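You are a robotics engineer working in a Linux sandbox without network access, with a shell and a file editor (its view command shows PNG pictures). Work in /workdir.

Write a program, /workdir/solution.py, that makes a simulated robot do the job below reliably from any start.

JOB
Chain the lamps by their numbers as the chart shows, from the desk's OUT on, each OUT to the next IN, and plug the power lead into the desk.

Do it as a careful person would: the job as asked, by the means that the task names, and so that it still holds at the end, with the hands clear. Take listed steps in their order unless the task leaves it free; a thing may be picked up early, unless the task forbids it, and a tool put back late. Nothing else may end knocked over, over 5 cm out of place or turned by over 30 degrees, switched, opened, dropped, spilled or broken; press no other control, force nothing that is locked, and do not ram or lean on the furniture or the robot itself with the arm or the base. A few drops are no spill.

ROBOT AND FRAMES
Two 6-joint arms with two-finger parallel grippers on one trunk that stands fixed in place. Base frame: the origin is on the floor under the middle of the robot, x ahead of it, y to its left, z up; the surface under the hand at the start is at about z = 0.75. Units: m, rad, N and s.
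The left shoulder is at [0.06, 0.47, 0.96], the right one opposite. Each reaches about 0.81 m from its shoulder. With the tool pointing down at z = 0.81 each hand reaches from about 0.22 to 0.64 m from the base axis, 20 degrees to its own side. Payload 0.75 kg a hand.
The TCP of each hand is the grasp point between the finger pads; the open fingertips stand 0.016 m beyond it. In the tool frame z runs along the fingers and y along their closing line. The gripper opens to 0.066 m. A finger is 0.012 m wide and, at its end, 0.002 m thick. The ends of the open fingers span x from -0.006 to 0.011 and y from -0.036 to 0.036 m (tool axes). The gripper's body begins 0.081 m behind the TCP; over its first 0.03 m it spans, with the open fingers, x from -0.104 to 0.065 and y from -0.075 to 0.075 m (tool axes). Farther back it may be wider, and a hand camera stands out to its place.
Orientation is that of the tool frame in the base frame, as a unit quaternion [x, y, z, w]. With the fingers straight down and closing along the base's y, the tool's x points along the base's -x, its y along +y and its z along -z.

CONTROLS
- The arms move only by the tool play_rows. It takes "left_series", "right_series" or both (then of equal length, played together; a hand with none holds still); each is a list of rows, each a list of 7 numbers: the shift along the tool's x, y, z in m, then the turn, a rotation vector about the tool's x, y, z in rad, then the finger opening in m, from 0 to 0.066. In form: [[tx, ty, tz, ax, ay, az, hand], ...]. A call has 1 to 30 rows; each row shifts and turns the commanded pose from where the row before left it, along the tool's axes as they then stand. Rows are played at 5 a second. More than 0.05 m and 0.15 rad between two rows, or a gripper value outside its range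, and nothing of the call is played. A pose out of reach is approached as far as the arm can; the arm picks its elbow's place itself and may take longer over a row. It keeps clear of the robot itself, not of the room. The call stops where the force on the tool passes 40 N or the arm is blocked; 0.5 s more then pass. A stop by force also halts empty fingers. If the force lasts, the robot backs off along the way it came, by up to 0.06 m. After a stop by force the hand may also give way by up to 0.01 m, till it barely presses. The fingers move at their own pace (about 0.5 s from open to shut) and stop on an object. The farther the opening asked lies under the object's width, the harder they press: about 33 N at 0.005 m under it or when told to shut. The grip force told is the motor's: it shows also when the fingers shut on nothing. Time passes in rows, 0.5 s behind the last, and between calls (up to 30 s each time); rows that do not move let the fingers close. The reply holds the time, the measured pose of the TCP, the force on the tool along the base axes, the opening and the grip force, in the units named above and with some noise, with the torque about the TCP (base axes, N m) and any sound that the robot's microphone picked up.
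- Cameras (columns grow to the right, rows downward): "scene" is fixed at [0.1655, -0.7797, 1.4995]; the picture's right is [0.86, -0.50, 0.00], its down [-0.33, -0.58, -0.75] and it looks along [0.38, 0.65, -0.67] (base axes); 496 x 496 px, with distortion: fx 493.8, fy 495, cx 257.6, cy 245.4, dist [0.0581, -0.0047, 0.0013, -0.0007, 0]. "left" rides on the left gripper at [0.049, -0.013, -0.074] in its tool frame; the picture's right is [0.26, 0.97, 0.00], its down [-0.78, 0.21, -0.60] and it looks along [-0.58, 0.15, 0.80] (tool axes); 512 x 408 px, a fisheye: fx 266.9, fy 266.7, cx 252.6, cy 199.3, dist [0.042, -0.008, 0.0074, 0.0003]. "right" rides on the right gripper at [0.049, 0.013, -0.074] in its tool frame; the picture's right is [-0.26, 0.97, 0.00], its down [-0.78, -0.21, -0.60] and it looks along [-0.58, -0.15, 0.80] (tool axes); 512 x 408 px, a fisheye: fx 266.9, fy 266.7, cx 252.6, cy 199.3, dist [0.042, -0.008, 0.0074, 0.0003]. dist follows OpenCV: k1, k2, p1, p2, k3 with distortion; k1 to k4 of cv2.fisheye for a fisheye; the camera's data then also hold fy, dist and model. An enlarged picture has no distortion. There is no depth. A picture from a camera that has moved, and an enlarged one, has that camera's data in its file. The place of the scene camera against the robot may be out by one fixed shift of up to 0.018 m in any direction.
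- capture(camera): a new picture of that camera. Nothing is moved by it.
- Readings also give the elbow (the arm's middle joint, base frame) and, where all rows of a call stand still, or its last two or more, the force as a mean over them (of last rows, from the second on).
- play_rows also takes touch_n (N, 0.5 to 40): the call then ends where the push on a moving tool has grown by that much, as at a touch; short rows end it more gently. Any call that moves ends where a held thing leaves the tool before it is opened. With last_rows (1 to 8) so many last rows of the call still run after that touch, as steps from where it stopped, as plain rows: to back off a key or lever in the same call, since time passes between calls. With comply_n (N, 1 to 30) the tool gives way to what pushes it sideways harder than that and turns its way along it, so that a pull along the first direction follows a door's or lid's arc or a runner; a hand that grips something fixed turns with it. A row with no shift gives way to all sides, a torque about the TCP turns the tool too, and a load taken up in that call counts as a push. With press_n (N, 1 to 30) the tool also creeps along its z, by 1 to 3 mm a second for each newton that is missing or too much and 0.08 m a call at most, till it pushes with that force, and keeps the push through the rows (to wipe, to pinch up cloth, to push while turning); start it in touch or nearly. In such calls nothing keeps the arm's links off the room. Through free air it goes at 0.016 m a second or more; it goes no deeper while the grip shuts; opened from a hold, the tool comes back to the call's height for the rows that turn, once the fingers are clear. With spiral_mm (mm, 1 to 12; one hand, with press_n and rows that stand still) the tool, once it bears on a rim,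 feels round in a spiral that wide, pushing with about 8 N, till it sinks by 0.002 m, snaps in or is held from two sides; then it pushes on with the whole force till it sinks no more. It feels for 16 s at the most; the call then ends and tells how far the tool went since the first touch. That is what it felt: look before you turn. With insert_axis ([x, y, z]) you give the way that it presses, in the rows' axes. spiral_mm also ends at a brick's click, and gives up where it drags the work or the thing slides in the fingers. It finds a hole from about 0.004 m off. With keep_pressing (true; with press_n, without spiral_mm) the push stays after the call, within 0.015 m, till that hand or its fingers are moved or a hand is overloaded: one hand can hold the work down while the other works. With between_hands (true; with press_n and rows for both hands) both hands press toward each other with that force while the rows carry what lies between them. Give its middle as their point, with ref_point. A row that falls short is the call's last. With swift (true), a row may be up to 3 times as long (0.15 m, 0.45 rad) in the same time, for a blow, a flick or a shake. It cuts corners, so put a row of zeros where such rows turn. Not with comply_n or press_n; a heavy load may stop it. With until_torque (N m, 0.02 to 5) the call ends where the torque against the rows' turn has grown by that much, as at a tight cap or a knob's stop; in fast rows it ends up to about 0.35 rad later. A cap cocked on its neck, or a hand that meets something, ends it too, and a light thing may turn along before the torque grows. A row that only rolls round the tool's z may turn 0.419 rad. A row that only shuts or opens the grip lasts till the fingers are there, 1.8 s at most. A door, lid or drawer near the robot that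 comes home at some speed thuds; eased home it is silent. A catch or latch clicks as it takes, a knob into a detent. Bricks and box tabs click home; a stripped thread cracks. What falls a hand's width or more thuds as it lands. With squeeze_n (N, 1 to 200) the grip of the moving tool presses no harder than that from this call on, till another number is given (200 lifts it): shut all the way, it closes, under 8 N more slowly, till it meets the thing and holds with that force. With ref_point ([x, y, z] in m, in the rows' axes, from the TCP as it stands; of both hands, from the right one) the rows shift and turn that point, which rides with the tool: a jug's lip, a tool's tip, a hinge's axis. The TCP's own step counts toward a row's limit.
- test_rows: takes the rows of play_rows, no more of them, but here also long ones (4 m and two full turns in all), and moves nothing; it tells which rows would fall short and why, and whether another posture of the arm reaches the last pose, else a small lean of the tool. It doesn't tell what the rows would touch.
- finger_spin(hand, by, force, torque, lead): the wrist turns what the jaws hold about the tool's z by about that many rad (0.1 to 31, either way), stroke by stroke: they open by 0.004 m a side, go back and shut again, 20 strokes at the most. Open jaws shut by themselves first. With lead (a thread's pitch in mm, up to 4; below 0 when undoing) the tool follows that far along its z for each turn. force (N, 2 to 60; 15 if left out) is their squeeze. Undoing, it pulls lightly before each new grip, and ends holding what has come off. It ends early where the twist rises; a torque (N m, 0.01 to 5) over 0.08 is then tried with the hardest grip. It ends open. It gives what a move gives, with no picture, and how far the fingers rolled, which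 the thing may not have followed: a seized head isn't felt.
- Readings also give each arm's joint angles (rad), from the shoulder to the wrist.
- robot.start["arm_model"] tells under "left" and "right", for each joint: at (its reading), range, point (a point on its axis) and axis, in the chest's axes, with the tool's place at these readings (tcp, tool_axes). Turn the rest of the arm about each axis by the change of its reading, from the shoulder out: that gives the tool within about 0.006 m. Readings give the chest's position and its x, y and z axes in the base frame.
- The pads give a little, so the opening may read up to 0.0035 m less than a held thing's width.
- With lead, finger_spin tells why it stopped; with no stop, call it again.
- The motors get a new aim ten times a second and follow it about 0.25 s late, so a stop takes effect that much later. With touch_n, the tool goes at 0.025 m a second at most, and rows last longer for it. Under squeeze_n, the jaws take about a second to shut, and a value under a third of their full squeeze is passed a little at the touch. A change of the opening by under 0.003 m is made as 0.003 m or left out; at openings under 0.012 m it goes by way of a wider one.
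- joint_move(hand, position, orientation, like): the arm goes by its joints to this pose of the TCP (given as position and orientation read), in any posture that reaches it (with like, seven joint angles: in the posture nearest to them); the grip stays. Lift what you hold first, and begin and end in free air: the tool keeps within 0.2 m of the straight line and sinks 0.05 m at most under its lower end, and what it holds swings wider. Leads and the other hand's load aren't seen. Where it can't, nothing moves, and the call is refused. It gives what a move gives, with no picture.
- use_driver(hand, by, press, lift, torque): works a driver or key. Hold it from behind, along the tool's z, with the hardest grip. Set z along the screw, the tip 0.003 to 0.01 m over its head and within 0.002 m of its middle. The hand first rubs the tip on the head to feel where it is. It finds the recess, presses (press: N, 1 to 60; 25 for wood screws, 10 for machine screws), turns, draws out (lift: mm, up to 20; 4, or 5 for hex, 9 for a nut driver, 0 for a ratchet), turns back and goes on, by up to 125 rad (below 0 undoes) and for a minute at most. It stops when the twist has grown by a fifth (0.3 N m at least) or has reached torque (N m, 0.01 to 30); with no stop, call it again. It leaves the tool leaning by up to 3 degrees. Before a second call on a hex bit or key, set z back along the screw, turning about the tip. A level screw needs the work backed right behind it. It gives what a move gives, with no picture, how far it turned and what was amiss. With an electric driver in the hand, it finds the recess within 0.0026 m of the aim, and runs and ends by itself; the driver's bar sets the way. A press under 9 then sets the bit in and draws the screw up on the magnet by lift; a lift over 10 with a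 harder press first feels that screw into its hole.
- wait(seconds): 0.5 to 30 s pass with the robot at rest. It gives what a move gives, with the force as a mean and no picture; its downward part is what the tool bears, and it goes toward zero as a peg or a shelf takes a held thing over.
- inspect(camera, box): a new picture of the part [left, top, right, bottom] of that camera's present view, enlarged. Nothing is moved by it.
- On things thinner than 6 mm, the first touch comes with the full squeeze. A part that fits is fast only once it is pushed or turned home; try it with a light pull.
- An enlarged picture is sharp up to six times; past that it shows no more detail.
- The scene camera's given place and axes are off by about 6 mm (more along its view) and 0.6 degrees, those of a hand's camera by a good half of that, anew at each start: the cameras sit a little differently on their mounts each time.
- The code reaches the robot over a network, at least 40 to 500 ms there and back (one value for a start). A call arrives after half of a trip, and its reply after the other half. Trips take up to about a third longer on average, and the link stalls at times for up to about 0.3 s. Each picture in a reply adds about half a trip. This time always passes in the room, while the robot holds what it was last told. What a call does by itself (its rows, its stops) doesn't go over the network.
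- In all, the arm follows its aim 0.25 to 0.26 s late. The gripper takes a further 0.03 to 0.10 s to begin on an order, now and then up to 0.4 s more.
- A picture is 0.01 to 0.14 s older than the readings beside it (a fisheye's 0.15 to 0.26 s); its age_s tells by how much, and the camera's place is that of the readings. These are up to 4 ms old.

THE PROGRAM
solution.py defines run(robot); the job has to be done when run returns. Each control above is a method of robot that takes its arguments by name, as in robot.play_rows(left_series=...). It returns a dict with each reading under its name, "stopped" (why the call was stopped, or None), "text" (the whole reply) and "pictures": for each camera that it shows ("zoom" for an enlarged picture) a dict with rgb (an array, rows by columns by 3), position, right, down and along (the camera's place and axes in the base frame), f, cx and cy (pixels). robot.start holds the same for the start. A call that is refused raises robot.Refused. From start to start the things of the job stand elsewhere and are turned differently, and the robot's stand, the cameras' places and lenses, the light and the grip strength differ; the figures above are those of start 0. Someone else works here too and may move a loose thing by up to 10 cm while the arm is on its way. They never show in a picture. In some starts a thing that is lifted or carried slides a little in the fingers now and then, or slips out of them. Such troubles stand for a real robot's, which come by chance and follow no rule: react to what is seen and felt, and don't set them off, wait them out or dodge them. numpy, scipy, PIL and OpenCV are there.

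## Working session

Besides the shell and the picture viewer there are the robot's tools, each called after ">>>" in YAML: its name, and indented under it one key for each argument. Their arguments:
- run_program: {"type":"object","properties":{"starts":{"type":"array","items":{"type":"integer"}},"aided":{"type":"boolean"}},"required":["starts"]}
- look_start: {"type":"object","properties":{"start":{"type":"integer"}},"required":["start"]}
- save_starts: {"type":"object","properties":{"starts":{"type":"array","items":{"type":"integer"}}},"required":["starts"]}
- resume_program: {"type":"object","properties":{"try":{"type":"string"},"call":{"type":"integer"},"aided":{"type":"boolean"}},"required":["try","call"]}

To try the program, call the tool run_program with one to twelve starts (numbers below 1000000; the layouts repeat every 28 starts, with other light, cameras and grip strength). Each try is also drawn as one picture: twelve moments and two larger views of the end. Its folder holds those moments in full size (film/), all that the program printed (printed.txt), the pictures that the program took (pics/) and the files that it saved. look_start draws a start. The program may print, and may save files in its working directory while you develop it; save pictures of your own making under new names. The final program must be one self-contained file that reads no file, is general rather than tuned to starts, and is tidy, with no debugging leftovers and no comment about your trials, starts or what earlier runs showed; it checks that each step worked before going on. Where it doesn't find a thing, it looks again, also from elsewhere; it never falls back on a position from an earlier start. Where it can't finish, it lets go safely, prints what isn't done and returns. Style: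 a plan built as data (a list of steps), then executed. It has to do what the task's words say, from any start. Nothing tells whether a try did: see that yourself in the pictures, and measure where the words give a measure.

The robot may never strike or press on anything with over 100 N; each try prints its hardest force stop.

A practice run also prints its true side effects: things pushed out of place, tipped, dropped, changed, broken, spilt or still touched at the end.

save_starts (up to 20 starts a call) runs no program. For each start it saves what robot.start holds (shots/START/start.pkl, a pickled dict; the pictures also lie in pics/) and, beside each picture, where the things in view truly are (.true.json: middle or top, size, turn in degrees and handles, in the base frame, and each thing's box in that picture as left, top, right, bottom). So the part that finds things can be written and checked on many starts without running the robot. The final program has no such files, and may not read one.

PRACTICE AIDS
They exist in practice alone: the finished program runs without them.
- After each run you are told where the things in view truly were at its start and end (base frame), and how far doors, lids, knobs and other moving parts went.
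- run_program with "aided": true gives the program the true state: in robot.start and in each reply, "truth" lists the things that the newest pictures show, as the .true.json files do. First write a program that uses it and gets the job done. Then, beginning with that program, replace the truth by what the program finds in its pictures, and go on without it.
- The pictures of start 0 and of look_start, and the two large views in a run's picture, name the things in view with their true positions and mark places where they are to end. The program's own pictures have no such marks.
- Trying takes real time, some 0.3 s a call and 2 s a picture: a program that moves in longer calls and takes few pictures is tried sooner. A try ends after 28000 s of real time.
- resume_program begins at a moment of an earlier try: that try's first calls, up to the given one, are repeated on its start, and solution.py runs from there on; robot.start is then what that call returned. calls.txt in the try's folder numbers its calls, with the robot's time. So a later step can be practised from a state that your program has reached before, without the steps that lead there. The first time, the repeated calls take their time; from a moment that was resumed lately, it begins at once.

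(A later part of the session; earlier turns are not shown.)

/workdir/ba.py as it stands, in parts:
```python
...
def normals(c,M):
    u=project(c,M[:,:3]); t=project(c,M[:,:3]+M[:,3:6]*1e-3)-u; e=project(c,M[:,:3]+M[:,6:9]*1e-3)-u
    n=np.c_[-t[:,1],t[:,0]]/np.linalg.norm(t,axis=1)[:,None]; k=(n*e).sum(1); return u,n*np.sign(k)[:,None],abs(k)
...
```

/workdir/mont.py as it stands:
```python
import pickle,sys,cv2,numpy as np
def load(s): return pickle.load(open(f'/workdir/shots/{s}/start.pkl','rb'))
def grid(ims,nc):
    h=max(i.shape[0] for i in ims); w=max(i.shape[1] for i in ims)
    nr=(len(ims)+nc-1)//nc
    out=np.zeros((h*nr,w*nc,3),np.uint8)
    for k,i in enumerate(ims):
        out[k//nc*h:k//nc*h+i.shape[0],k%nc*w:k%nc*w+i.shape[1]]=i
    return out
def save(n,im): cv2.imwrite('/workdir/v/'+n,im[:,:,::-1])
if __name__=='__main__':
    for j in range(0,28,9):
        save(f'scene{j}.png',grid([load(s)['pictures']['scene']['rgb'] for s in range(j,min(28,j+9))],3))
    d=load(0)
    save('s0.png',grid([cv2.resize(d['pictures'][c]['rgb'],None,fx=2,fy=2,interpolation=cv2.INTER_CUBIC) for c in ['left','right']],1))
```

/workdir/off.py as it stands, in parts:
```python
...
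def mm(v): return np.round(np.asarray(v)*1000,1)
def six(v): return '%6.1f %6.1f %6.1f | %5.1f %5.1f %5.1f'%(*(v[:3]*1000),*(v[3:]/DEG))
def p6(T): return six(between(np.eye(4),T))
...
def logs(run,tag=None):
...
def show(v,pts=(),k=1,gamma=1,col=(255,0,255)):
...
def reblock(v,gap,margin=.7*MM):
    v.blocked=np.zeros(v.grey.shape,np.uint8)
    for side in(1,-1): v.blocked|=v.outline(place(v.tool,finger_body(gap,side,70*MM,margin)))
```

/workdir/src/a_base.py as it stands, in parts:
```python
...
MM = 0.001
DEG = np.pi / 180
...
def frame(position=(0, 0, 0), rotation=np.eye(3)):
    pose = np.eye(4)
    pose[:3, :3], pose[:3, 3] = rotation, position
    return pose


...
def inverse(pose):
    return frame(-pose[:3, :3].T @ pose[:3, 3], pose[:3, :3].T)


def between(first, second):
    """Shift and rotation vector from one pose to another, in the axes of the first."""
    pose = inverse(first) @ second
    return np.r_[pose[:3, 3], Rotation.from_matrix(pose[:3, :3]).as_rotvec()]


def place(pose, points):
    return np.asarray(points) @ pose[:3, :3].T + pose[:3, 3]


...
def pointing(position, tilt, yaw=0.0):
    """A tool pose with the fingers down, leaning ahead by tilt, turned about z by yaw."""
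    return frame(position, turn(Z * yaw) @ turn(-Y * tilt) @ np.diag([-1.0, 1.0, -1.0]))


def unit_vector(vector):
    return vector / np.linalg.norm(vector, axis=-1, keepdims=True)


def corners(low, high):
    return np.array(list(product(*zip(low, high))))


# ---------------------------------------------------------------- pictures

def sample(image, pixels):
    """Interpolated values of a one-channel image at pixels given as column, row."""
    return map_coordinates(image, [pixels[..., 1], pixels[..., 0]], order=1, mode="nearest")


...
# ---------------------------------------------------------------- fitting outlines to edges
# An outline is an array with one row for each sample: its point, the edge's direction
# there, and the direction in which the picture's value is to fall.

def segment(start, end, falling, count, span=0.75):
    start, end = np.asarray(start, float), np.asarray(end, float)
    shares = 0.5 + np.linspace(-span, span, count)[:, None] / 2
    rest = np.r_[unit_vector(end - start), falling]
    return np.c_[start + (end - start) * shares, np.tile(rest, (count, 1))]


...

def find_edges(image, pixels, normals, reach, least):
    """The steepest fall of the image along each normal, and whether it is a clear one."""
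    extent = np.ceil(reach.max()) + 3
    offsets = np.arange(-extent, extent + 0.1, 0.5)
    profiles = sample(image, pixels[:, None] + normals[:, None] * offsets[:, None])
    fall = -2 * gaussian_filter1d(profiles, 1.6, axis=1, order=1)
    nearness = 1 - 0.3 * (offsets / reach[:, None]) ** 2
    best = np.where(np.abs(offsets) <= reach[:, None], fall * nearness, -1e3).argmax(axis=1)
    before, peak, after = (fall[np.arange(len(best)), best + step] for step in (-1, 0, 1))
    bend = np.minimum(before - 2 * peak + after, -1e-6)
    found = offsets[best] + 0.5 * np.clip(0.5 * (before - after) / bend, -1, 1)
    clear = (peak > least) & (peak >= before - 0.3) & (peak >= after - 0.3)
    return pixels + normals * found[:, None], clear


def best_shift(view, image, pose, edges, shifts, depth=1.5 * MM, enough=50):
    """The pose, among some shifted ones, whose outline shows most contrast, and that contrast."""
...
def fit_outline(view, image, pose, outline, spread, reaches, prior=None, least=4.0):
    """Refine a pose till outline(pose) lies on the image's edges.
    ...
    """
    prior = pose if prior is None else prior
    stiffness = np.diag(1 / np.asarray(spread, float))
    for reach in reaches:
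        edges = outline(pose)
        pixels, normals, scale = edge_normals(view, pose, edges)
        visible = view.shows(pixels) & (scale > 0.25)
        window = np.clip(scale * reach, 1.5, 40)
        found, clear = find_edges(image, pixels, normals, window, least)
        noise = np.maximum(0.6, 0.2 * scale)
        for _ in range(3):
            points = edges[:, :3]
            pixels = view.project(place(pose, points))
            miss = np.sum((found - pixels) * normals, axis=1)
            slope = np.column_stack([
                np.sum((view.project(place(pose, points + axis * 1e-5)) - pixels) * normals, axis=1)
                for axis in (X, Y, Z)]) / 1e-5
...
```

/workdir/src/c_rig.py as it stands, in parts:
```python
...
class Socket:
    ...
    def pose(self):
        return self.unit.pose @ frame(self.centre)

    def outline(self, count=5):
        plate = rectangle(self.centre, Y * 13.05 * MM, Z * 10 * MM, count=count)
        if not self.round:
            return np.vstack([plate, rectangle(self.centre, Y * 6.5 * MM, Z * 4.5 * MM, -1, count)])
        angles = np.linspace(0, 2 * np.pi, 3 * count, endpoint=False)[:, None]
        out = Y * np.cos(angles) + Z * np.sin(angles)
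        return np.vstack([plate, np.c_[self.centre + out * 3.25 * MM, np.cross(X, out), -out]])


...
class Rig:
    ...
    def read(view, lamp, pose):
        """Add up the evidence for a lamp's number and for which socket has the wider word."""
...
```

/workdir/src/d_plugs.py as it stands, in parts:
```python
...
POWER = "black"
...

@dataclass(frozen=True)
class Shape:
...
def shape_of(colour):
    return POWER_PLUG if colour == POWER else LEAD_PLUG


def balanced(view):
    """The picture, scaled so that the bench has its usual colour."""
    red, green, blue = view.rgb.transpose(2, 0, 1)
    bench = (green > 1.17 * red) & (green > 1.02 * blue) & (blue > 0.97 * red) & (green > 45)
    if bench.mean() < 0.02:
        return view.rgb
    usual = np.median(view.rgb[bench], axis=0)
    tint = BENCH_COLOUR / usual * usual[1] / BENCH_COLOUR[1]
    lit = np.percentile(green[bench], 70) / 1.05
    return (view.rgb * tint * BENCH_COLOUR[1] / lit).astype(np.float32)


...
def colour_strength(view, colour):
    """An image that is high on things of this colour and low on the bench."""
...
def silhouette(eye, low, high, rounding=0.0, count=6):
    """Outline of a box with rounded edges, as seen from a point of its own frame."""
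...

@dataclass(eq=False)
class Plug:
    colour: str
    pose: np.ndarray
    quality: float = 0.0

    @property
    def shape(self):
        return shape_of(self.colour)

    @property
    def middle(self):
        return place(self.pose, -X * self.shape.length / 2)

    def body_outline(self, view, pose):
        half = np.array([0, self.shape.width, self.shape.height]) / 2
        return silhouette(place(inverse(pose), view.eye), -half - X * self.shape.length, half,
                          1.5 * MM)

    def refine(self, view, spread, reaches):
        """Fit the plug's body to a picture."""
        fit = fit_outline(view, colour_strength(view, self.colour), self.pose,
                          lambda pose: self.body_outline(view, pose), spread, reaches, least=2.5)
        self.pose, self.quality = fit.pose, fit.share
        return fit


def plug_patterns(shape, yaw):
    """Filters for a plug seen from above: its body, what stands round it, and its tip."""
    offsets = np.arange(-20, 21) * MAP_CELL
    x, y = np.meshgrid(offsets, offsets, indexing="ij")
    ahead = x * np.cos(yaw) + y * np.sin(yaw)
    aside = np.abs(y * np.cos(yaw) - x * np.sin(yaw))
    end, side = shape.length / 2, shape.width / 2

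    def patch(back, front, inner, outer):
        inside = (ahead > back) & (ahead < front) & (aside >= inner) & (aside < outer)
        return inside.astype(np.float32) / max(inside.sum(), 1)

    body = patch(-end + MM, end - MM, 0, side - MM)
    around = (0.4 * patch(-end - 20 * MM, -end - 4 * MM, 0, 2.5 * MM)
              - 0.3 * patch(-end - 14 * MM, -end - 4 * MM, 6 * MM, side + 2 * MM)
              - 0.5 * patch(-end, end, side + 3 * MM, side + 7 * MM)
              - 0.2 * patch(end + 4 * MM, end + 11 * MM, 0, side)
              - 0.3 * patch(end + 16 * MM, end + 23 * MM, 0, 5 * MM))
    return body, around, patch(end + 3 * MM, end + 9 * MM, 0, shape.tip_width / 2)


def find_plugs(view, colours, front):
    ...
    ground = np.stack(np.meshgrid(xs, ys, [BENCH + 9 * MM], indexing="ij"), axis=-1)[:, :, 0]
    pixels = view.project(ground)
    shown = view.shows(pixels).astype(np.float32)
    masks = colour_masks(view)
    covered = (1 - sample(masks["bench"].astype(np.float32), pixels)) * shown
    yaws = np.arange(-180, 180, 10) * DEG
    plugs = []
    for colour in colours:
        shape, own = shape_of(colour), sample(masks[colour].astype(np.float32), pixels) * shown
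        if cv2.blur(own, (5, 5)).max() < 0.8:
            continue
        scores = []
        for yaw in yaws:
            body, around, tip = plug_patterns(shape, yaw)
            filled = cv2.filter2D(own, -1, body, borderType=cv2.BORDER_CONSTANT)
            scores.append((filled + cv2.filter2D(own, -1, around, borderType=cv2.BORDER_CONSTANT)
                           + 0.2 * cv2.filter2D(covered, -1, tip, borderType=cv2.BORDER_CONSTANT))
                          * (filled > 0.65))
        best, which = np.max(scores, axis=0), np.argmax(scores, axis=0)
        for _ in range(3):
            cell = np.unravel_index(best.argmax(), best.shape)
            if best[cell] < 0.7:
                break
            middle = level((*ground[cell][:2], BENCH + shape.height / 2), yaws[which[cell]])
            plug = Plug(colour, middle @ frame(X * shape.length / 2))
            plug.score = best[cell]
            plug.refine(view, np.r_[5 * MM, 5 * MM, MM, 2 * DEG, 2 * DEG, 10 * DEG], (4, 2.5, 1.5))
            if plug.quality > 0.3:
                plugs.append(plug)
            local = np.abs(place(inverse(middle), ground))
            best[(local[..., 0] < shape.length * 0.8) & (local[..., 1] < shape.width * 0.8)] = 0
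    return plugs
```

View /workdir/v/a.png

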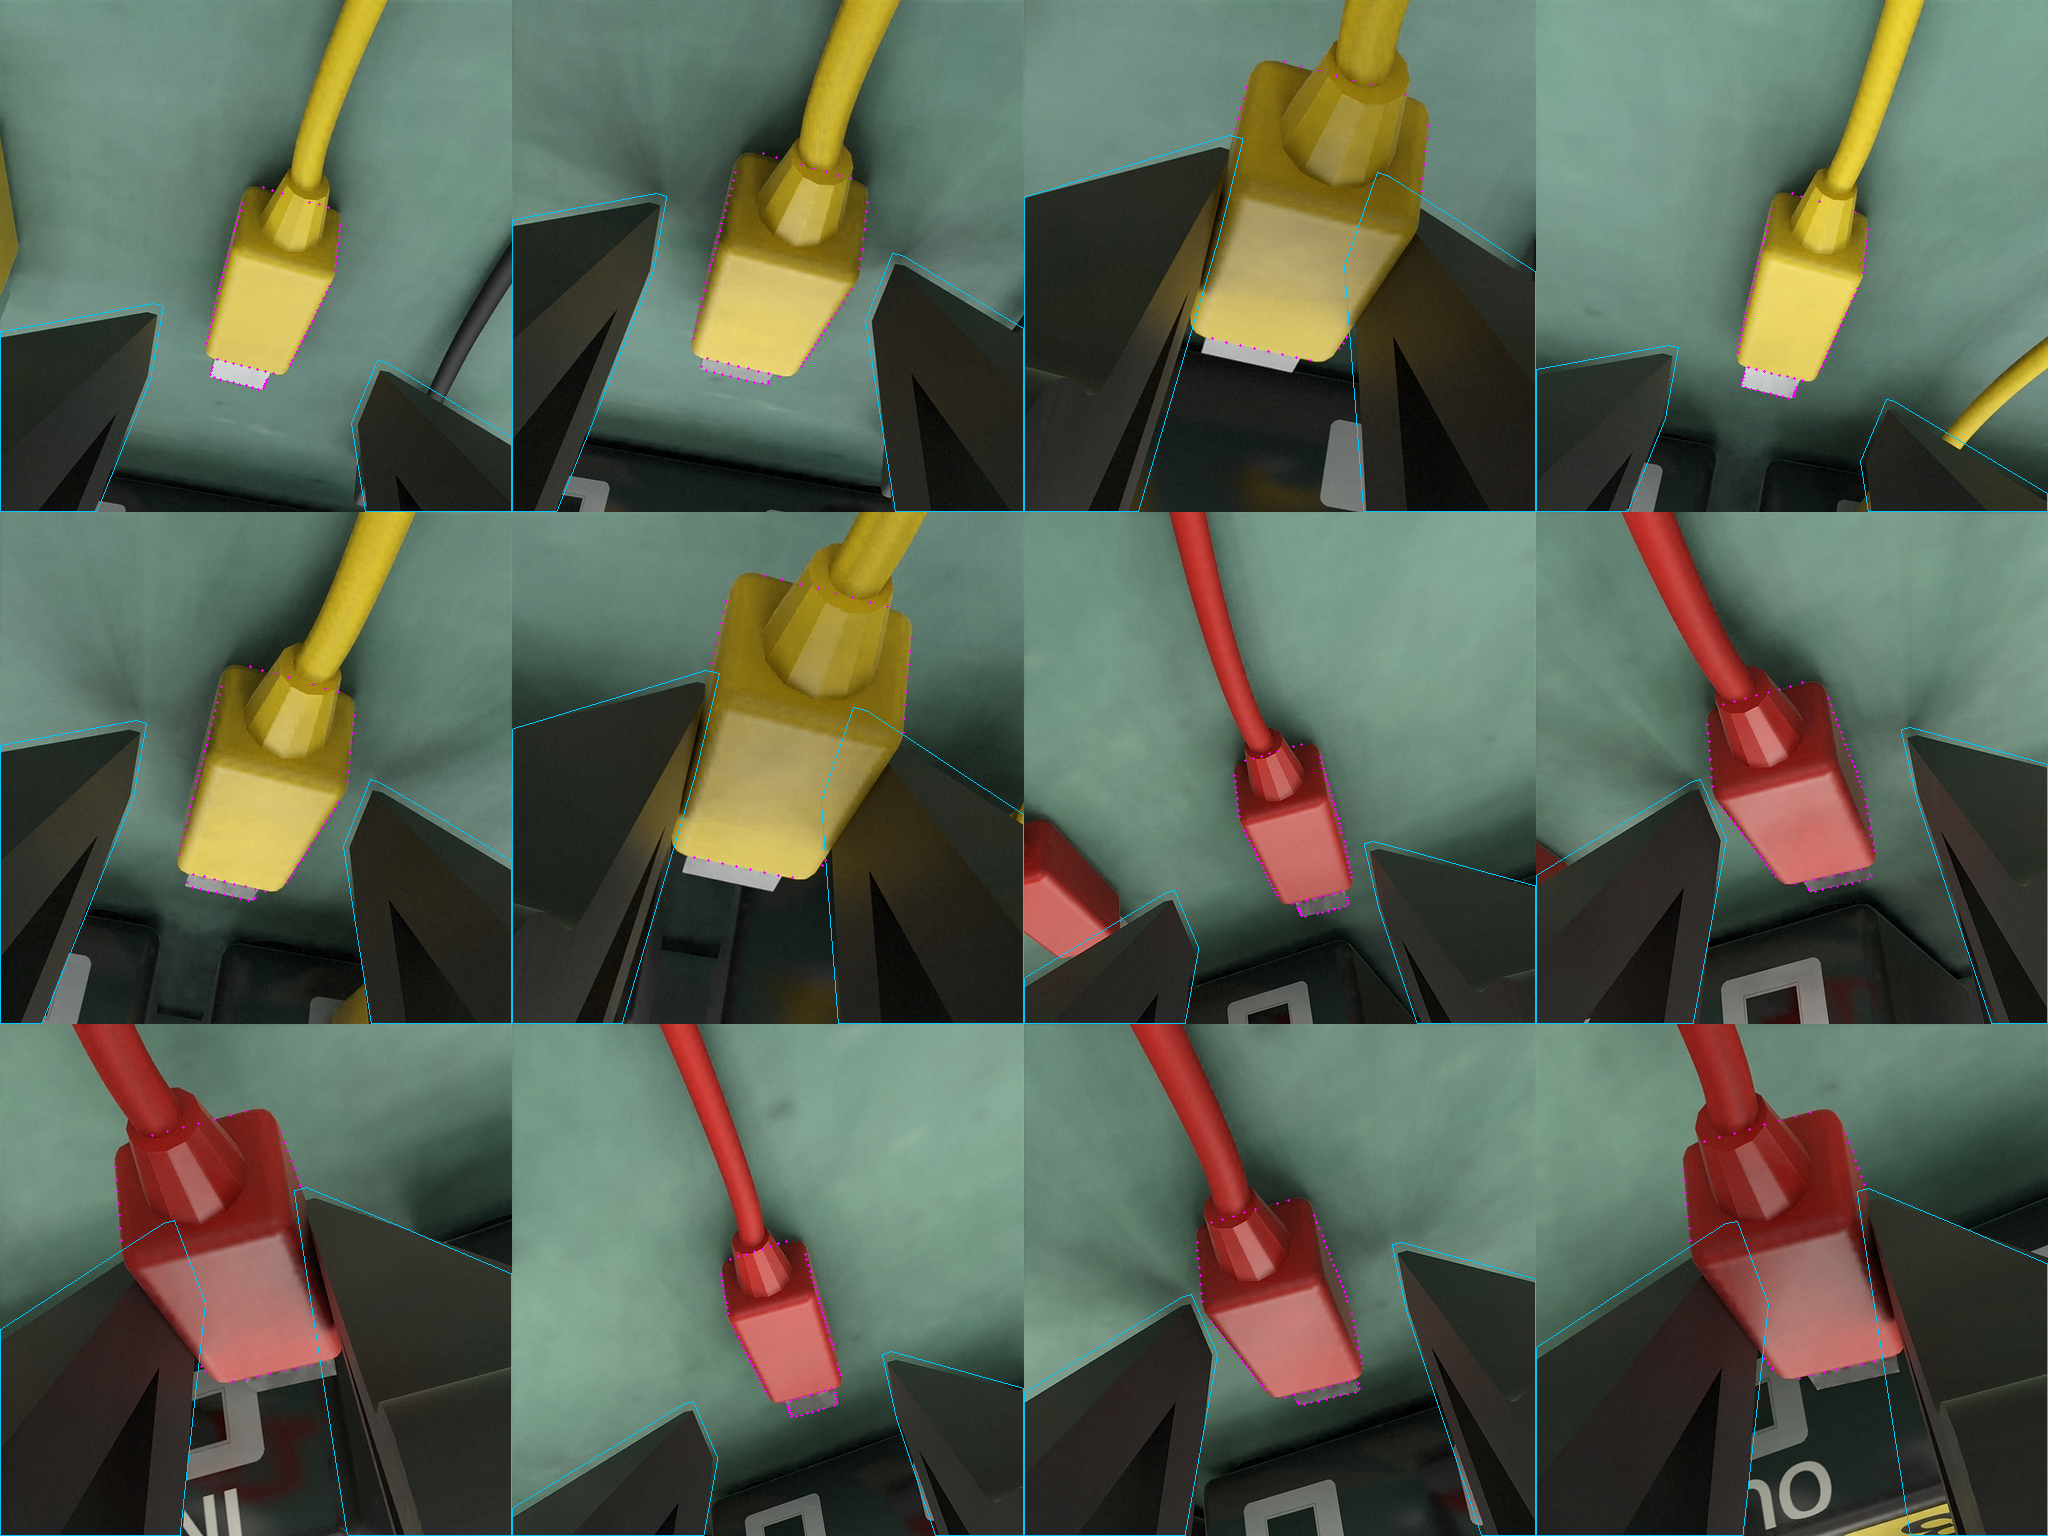

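```bash
cd /workdir && python3 - <<'EOF'
s=open('src/a_base.py').read()
s=s.replace('''# An outline is an array with one row for each sample: its point, the edge's direction
# there, and the direction in which the picture's value is to fall.
''','''# An outline is an array with one row for each sample: its point, the edge's direction
# there, the direction in which the image's value is to fall, and 1 if any change will do.
''')
s=s.replace("rest = np.r_[unit_vector(end - start), falling]","rest = np.r_[unit_vector(end - start), falling, 0]")
s=s.replace('''def find_edges(image, pixels, normals, reach, least):
    """The steepest fall of the image along each normal, and whether it is a clear one."""
    extent = np.ceil(reach.max()) + 3
    offsets = np.arange(-extent, extent + 0.1, 0.5)
    profiles = sample(image, pixels[:, None] + normals[:, None] * offsets[:, None])
    fall = -2 * gaussian_filter1d(profiles, 1.6, axis=1, order=1)
''','''def find_edges(view, image, pixels, normals, any_change, reach, least):
    """The steepest fall of the image along each normal, and whether it is a clear one."""
    extent = np.ceil(reach.max()) + 3
    offsets = np.arange(-extent, extent + 0.1, 0.5)
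    lines = pixels[:, None] + normals[:, None] * offsets[:, None]

    def falls(layer):
        return -2 * gaussian_filter1d(sample(layer, lines), 1.6, axis=1, order=1)

    fall = falls(image)
    if any_change.any():
        change = np.linalg.norm([falls(view.rgb[..., layer]) for layer in range(3)], axis=0) / 1.5
        fall[any_change] = change[any_change]
''')
s=s.replace("found, clear = find_edges(image, pixels, normals, window, least)","found, clear = find_edges(view, image, pixels, normals, edges[:, 9] > 0, window, least)")
s=s.replace('''def corners(low, high):
    return np.array(list(product(*zip(low, high))))
''','''def corners(low, high):
    return np.array(list(product(*zip(low, high))))


def pierces(eye, points, low, high):
    """Which of the lines from the eye through the points pass through a box."""
    steps = (np.array([low, high])[:, None] - eye) / (points - eye + 1e-12)
    return steps.min(axis=0).max(axis=1) < steps.max(axis=0).min(axis=1)
''')
open('src/a_base.py','w').write(s)
s=open('src/c_rig.py').read()
s=s.replace("        return np.vstack([plate, np.c_[self.centre + out * 3.25 * MM, np.cross(X, out), -out]])","        hole = np.c_[self.centre + out * 3.25 * MM, np.cross(X, out), -out, 0 * angles]\n        return np.vstack([plate, hole])")
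open('src/c_rig.py','w').write(s)
s=open('src/d_plugs.py').read()
a=s.index("@dataclass(frozen=True)"); b=s.index("def balanced")
s=s[:a]+'''def box(back, front, width, height):
    """Low and high corner of a box round the x axis, from millimetres."""
    return np.array([[back, -width / 2, -height / 2], [front, width / 2, height / 2]]) * MM


BODY = box(-31.5, 0, 17, 15.2)
BOOT = box(-44, -31, 11, 11)
LEAD_TIP = box(0, 11, 11.9, 8)
POWER_TIP = box(0, 9, 4, 4)


'''+s[b:]
a=s.index("@dataclass(eq=False)\nclass Plug"); b=s.index("def plug_patterns")
s=s[:a]+'''@dataclass(eq=False)
class Plug:
    colour: str
    pose: np.ndarray
    quality: float = 0.0

    @property
    def tip(self):
        return POWER_TIP if self.colour == POWER else LEAD_TIP

    @property
    def middle(self):
        return place(self.pose, BODY.mean(axis=0))

    def outline(self, view, pose, with_tip):
        eye = place(inverse(pose), view.eye)
        body = silhouette(eye, *BODY, 1.7 * MM, 10)
        body = body[~pierces(eye, body[:, :3], *BOOT)]
        if not with_tip:
            return body
        tip = silhouette(eye, *self.tip, count=10)
        tip[:, 9] = 1
        return np.vstack([body, tip[~pierces(eye, tip[:, :3], *BODY)]])

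    def refine(self, view, spread, reaches, with_tip=False, prior=None):
        """Fit the plug's outline to a picture."""
        fit = fit_outline(view, colour_strength(view, self.colour), self.pose,
                          lambda pose: self.outline(view, pose, with_tip), spread, reaches,
                          prior, least=2.5)
        self.pose, self.quality = fit.pose, fit.share
        return fit

    def hide(self, view):
        """Mark the part of a picture that the plug covers."""
        for part in (BODY, self.tip):
            grown = corners(part[0] - 0.5 * MM, part[1] + 0.5 * MM)
            view.blocked |= view.outline(place(self.pose, grown))


'''+s[b:]
s=s.replace("def plug_patterns(shape, yaw):","def plug_patterns(tip, yaw):").replace("end, side = shape.length / 2, shape.width / 2","end, side = -BODY[0, 0] / 2, BODY[1, 1]").replace("0, shape.tip_width / 2)","0, tip[1, 1])")
s=s.replace("shape, own = shape_of(colour), sample(","own = sample(").replace("plug_patterns(shape, yaw)","plug_patterns(Plug(colour, None).tip, yaw)")
s=s.replace("BENCH + shape.height / 2","BENCH + BODY[1, 2]").replace("frame(X * shape.length / 2)","frame(-BODY.mean(axis=0))").replace("shape.length * 0.8","25 * MM").replace("shape.width * 0.8","13 * MM")
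open('src/d_plugs.py','w').write(s)
EOF
cat > t9.py <<'EOF'
from off import *
G=pointing((-18*MM,0,12.5*MM),30*DEG)
E=[e for r in('011_start0','012_start0') for e in logs(r,'at,held,pre,tip,in')]
ims=[]
for e in E:
    v=e['view']; reblock(v,.034 if e['tag']=='at' else .0158); B=v.blocked.copy(); v.blocked[:]=0
    p=Plug(e['colour'],e['plug']); pr=p.pose
    p.refine(v,np.r_[[2*MM]*3,[2*DEG]*3],(2,1.2)); a=p.pose
    f=p.refine(v,np.r_[[2*MM]*3,[2*DEG]*3],(1,.6,.5),e['tag']!='in',pr)
    msg='%-5s body %s | all %s %.2f'%(e['tag'],six(between(inverse(G),inverse(v.tool)@a)),six(between(inverse(G),inverse(v.tool)@p.pose)),p.quality)
    pts=[place(p.pose,p.outline(v,p.pose,True)[:,:3])]
    if 'unit' in e:
        v.blocked=B; p.hide(v); S=Socket(None,e['offset']); ed=S.outline(10)
        sh=np.array(list(product([0],*[np.arange(-4,4.1,.5)]*2)))*MM
        r=best_shift(v,v.grey,e['unit'],ed,sh,depth=.7*MM)[0]
        g=fit_outline(v,v.grey,r,lambda _:ed,[2*MM]*3+[.4*DEG]*3,(1,.6,.5),prior=e['unit'])
        msg+=' sock %s %.2f %d tip %s'%(mm(between(e['unit'],g.pose)[:3]),g.share,g.agreeing.sum(),p6(inverse(g.pose@frame(S.centre))@p.pose@frame(X*.011)))
        pts.append(place(g.pose,ed[g.agreeing,:3]))
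        im=show(v,pts,gamma=.7); ims.append(im)
    print(msg)
save('a.png',grid(ims[6:],3))
EOF
python3 t9.py
```

```text
at    body    3.3   -1.6    0.9 |   0.9  -0.0  -0.0 | all    3.6   -1.6    0.9 |   0.5  -0.6  -0.2 0.99
held  body    2.2    0.7    1.0 |   0.8   0.9   1.3 | all    2.6    0.4    1.0 |  -1.6  -0.4   0.3 0.99
pre   body    2.1    0.7    1.1 |   1.4   1.0   1.2 | all    2.7    0.7    1.0 |   0.1  -0.3   0.6 0.94 sock [-0.5 -0.1  0.2] 0.97 59 tip  -32.6   -1.0   -0.1 |  -0.3  -0.4  -0.5
tip   body    2.4    0.5    1.2 |   0.0  -0.1   0.6 | all    2.8    0.6    1.0 |   0.2  -0.3   0.5 0.92 sock [ 0.3 -0.2  0.4] 1.00 31 tip   -6.4   -0.2   -0.7 |  -0.2  -0.4  -1.4
in    body    1.3    0.5    1.7 |   0.8   0.3   1.1 | all    1.2    0.2    1.8 |  -0.6  -0.0   0.3 0.97 sock [-0.5 -0.3  1.1] 1.00 11 tip   -2.6   -6.7    3.5 |   0.1   1.0  -4.1
at    body   -5.4    3.3   -8.7 |   1.2   0.9  -0.2 | all   -5.4    3.3   -8.7 |   1.0   0.8  -0.2 0.96
held  body   -5.1    0.1   -8.7 |   1.1   1.5  -1.0 | all   -5.1    0.2   -8.6 |   0.7   0.5  -1.0 0.93
pre   body   -5.5   -0.1   -8.4 |   0.9   1.8  -1.2 | all   -5.5    0.1   -8.4 |   0.3   1.0  -0.9 0.92 sock [-0.  0. -0.] 1.00 10 tip  -24.2   -4.8   14.0 |  -2.5  -2.3  -0.4
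tip   body   -5.5   -0.0   -8.3 |   1.1   1.4  -0.9 | all   -5.8   -0.0   -8.1 |   1.2   1.1  -0.8 0.96 sock [ 1.8  0.5 -0.4] 1.00 24 tip   -7.4    1.1    1.7 |   0.5  -1.0   0.6
in    body   -7.3   -0.3   -6.8 |  -1.2  -3.4  -0.5 | all   -7.6   -0.4   -6.7 |  -0.5  -2.2  -0.5 0.94 sock [ 1.4 -0.7  0.6] 1.00 3 tip    9.5   -0.4   -0.5 |   3.5   4.8   0.2
at    body    0.9    0.1   -0.1 |   2.6   0.2   0.3 | all    1.8    0.2   -0.4 |   1.7  -0.7  -0.2 0.95
held  body   -0.2    0.5    0.5 |   1.1   1.0   0.8 | all    0.3    0.2    0.5 |  -0.4  -0.2  -0.1 0.98
pre   body   -0.2    0.5    0.5 |   2.1   1.2   0.7 | all    0.7    0.5    0.2 |   0.7  -0.3  -0.2 0.88 sock [-0.6 -0.1  0.2] 1.00 60 tip  -30.7   -1.3    0.1 |  -0.3  -0.5  -0.7
tip   body   -0.4    0.2    0.8 |  -0.4   0.2   0.1 | all   -0.5    0.1    0.8 |  -0.4   0.2  -0.1 0.98 sock [ 1.2  0.1 -0.1] 1.00 29 tip   -6.8   -0.8    0.2 |  -1.6   0.1  -1.1
in    body   -0.5    0.3    0.3 |  -1.0   1.2   0.5 | all   -0.6    0.3    0.4 |  -1.0   1.2   0.4 0.97 sock [0.3 0.  0.9] 1.00 9 tip    9.7   -0.4    0.1 |  -0.5  -0.3  -2.4
at    body   -0.8    0.9   -1.3 |   2.9   0.4   0.8 | all    0.3    0.9   -1.8 |   2.1  -0.5   0.1 0.90
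held  body   -1.8    0.5   -0.8 |   0.0   0.9   0.7 | all   -1.3    0.3   -0.9 |  -1.1   0.0  -0.1 0.96
pre   body   -1.9    0.5   -0.8 |   0.4   1.3   0.8 | all   -1.5    0.4   -0.8 |  -0.3   0.4   0.4 0.89 sock [-0.9 -0.2  0.3] 1.00 59 tip  -28.8   -1.6    2.1 |  -0.3  -0.1   0.0
tip   body   -2.0    0.3   -0.6 |  -0.8   0.5   0.5 | all   -2.1    0.2   -0.5 |  -0.7   0.4   0.2 0.98 sock [-0.7 -0.4  0.5] 1.00 35 tip   -5.2    0.3   -1.7 |  -0.6   0.3  -0.5
in    body   -2.1    0.3   -0.5 |  -0.8   0.2   0.4 | all   -2.1    0.2   -0.4 |  -0.9   0.2   0.1 0.97 sock [ 1.6  0.1 -0.4] 1.00 22 tip   -3.5   -1.2    1.1 |  -0.9   0.2  -0.1
at    body   -1.3   -0.8   -0.3 |   0.0  -0.6   0.9 | all   -2.0   -0.7   -0.1 |  -0.1   0.1   0.3 0.98
held  body   -2.2   -0.6    0.4 |  -0.3   0.4  -0.5 | all   -2.3   -0.3    0.5 |   0.2   0.3   0.2 0.90
pre   body   -2.7   -0.5    0.6 |  -1.4   1.0  -0.5 | all   -2.7   -0.3    0.7 |  -0.6   0.8  -0.3 0.89 sock [ 1.   1.3 -0.3] 1.00 27 tip  -30.2   -3.9   -0.7 |  -1.1   0.2  -1.0
tip   body   -2.8   -0.6    0.6 |  -0.6   1.1  -1.0 | all   -2.7   -0.3    0.7 |  -0.0   0.6  -0.2 0.92 sock [ 1.8  0.4 -0.2] 1.00 22 tip   -7.5   -0.1   -0.2 |   0.2   0.8   0.0
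in    body   -2.9   -0.7    0.7 |  -0.7   1.1  -1.7 | all   -3.0   -0.7    0.7 |  -0.5   1.0  -1.5 0.96 sock [1.8 0.7 0.3] 1.00 28 tip   -2.0    3.6   -3.4 |  -3.6  -1.8   1.8
at    body    0.6   -1.6   -1.7 |  -0.8  -1.2   1.1 | all   -0.4   -1.6   -1.4 |  -0.9  -0.2   0.3 0.99
held  body   -1.1   -0.5   -0.7 |  -1.7   0.7  -0.7 | all   -0.6   -0.3   -0.8 |   0.1   0.1   0.1 0.85
pre   body   -0.8   -0.7   -0.7 |  -1.3   0.5  -1.1 | all   -0.4   -0.6   -0.7 |   0.1  -0.6  -0.5 0.85 sock [ 1.1 -0.2  0.1] 0.94 32 tip  -33.5    2.8    6.7 |   1.4  -0.9   0.1
tip   body   -0.9   -0.7   -0.7 |  -1.0   0.6  -1.2 | all   -0.8   -0.4   -0.6 |   0.3  -0.0  -0.3 0.80 sock [ 1.6 -0.7  0.4] 1.00 23 tip   -8.2   -0.0   -0.2 |  -0.2   0.8   0.4
in    body   -3.9   -0.4   -1.0 |   1.0   1.6   0.4 | all   -4.2   -0.0   -0.9 |   1.0   2.0   1.1 0.83 sock [1.5 0.3 0.4] 1.00 24 tip   -1.3    2.7   -2.2 |  -2.9   1.4   7.0
```

View /workdir/v/a.png

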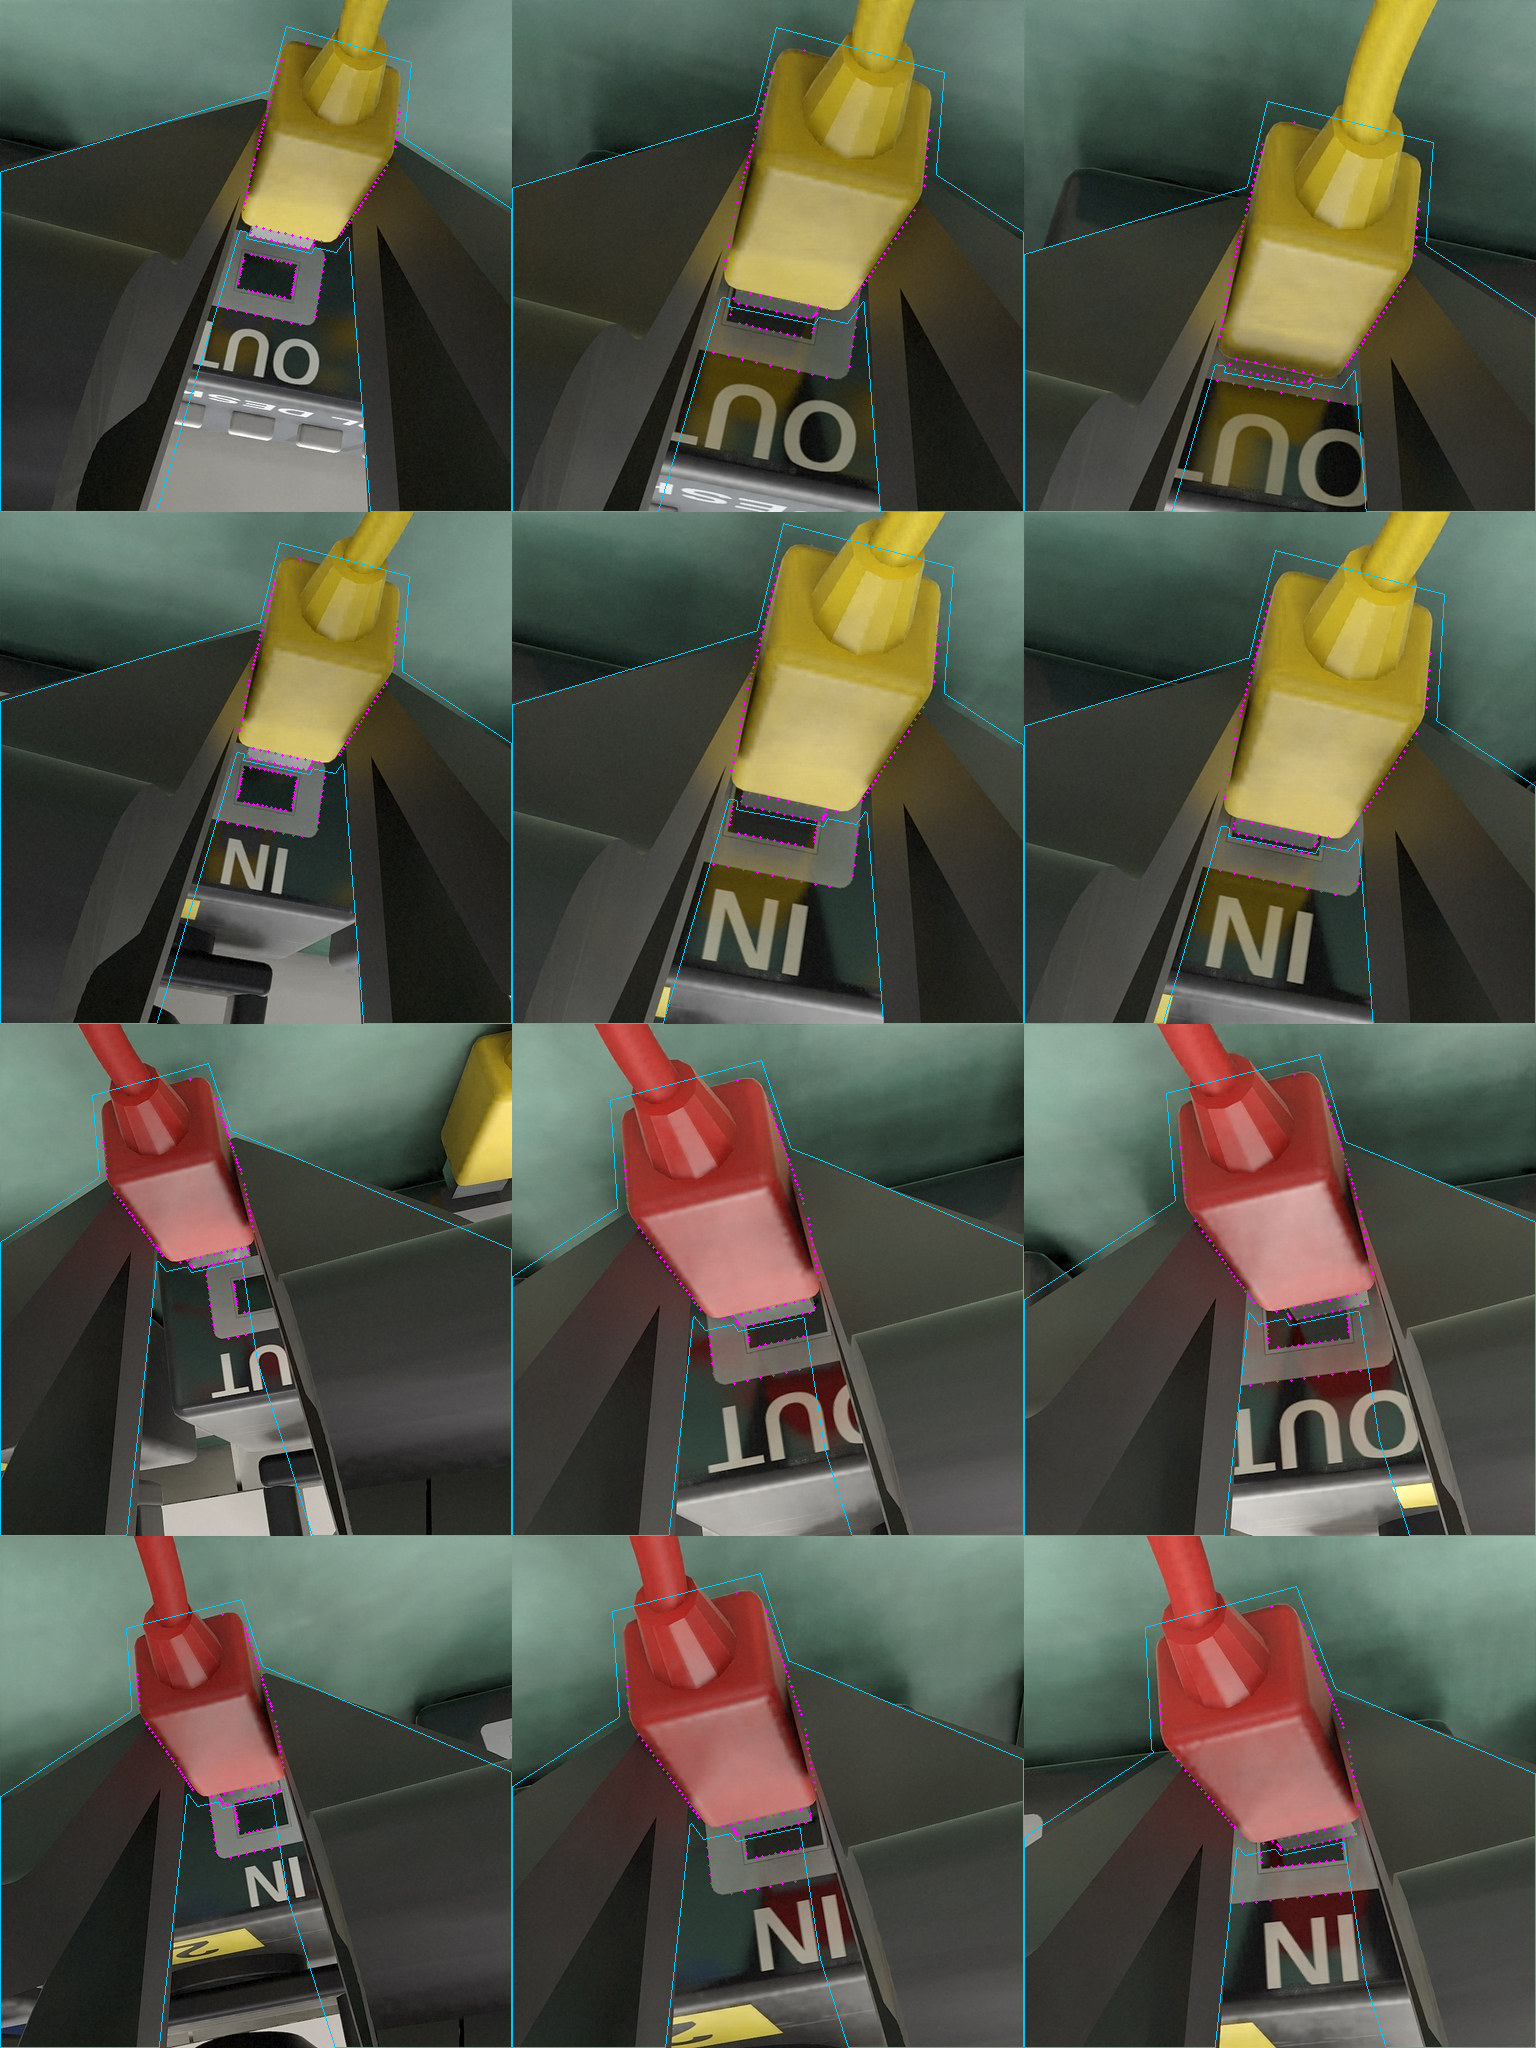

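```bash
cd /workdir && cat > t10.py <<'EOF'
from off import *
L=logs('012_start0','call')
for hand in('left','right'):
    C=[e for e in L if e['hand']==hand and not e['stopped']]
    for i,e in enumerate(C):
        if e['gap']<.02 and (e['F'][0]<-15 or (i+1<len(C) and C[i+1]['F'][0]<-15)) :
            F=-e['F']; 
            print(hand,'%.0f'%e['clock'],'q',e['q'],'F',e['F'],'T',e['T'],'\n      lag',mm(e['aim']-e['q']),'tau',-e['J'].T@np.r_[e['F'],e['T']],'Jx',e['J'][0])
EOF
python3 t10.py
```

```text
left 63 q [ 0.77  0.62  1.74 -0.79  0.46  1.39] F [-10.2   3.8   3.9] T [0.11 0.13 0.17] 
      lag [-22.6  -0.4  -4.8 -25.8  -2.5  12.9] tau [-1.49  0.1  -2.85 -0.67 -1.04 -0.1 ] Jx [-0.32 -0.13 -0.27 -0.08 -0.02  0.  ]
left 65 q [ 0.77  0.63  1.73 -0.8   0.46  1.37] F [-16.3   4.9   3.1] T [0.13 0.28 0.21] 
      lag [-47.8  -1.4 -12.3 -36.7  -4.8  14.2] tau [-2.91 -1.33 -5.16 -1.25 -1.45 -0.13] Jx [-0.32 -0.13 -0.27 -0.08 -0.02  0.  ]
left 67 q [ 0.77  0.64  1.72 -0.8   0.46  1.37] F [-28.6   8.8   7. ] T [-0.06  0.24  0.09] 
      lag [-77.7  -5.1 -16.3 -55.3  -7.4   5.5] tau [-5.27 -1.16 -8.24 -1.93 -2.13 -0.12] Jx [-0.32 -0.13 -0.27 -0.08 -0.02  0.  ]
left 94 q [ 0.89  0.77  1.43 -0.64  0.66  1.31] F [-11.7  12.2   7.2] T [ 0.14 -0.08  0.15] 
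      lag [ -6.2   5.   -3.3 -18.9 -13.9   4.2] tau [ 0.54  1.06 -3.67 -0.41 -2.73 -0.05] Jx [-0.4  -0.11 -0.22 -0.1  -0.03  0.  ]
left 95 q [ 0.89  0.77  1.42 -0.63  0.66  1.31] F [-16.3  15.9  10.9] T [ 0.02 -0.18  0.1 ] 
      lag [ -9.   10.7 -11.4 -19.2 -12.4  -4.4] tau [ 0.19  2.31 -4.35 -0.52 -3.35 -0.07] Jx [-0.4  -0.11 -0.22 -0.1  -0.04  0.  ]
right 132 q [ 1.    1.09  0.78 -0.49  0.98  1.25] F [-1.2  7.8  1.5] T [-0.1   0.22 -0.17] 
      lag [-45.2  -7.6   3.2 -24.5  -6.3   5.6] tau [-3.66  1.81  1.87 -0.7   1.21 -0.11] Jx [-0.5  -0.1  -0.14 -0.14 -0.06  0.  ]
right 134 q [ 1.    1.1   0.78 -0.51  0.99  1.25] F [-20.6 -10.8   0.8] T [0.16 0.45 0.01] 
      lag [-84.6 -14.    4.9 -44.8 -22.   10.1] tau [-5.75 -3.2  -5.13 -2.55 -3.17 -0.09] Jx [-0.5  -0.1  -0.14 -0.14 -0.06  0.  ]
right 166 q [ 0.73  0.59  1.78 -0.71  0.46  1.39] F [-8.3  0.2  2.8] T [ 0.03  0.19 -0.13] 
      lag [-26.9  11.5 -10.  -30.8   2.4  13. ] tau [-2.39  0.23 -1.68 -0.72 -0.29 -0.14] Jx [-0.29 -0.13 -0.29 -0.08 -0.04  0.  ]
right 168 q [ 0.74  0.59  1.78 -0.73  0.46  1.4 ] F [-16.6  -3.    5.4] T [ 0.04  0.09 -0.12] 
      lag [-51.   10.  -18.2 -34.4  -3.5   3. ] tau [-3.51  0.16 -4.09 -1.13 -1.09 -0.13] Jx [-0.29 -0.13 -0.29 -0.08 -0.04  0.  ]
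right 170 q [ 0.74  0.59  1.78 -0.74  0.46  1.39] F [-26.7  -4.9   7.1] T [-0.07  0.42 -0.28] 
      lag [-78.4   8.2 -27.2 -55.3  -5.2  15.4] tau [-5.51 -0.84 -7.36 -2.   -1.98 -0.22] Jx [-0.29 -0.13 -0.29 -0.08 -0.04  0.  ]
right 171 q [ 0.74  0.6   1.78 -0.76  0.46  1.38] F [-35.5  -6.9   9.1] T [ 0.3   0.48 -0.09] 
      lag [-107.3    4.6  -35.   -67.2  -11.4   15.3] tau [-7.42 -1.03 -9.66 -2.64 -2.14 -0.24] Jx [-0.29 -0.13 -0.29 -0.08 -0.03  0.  ]
```

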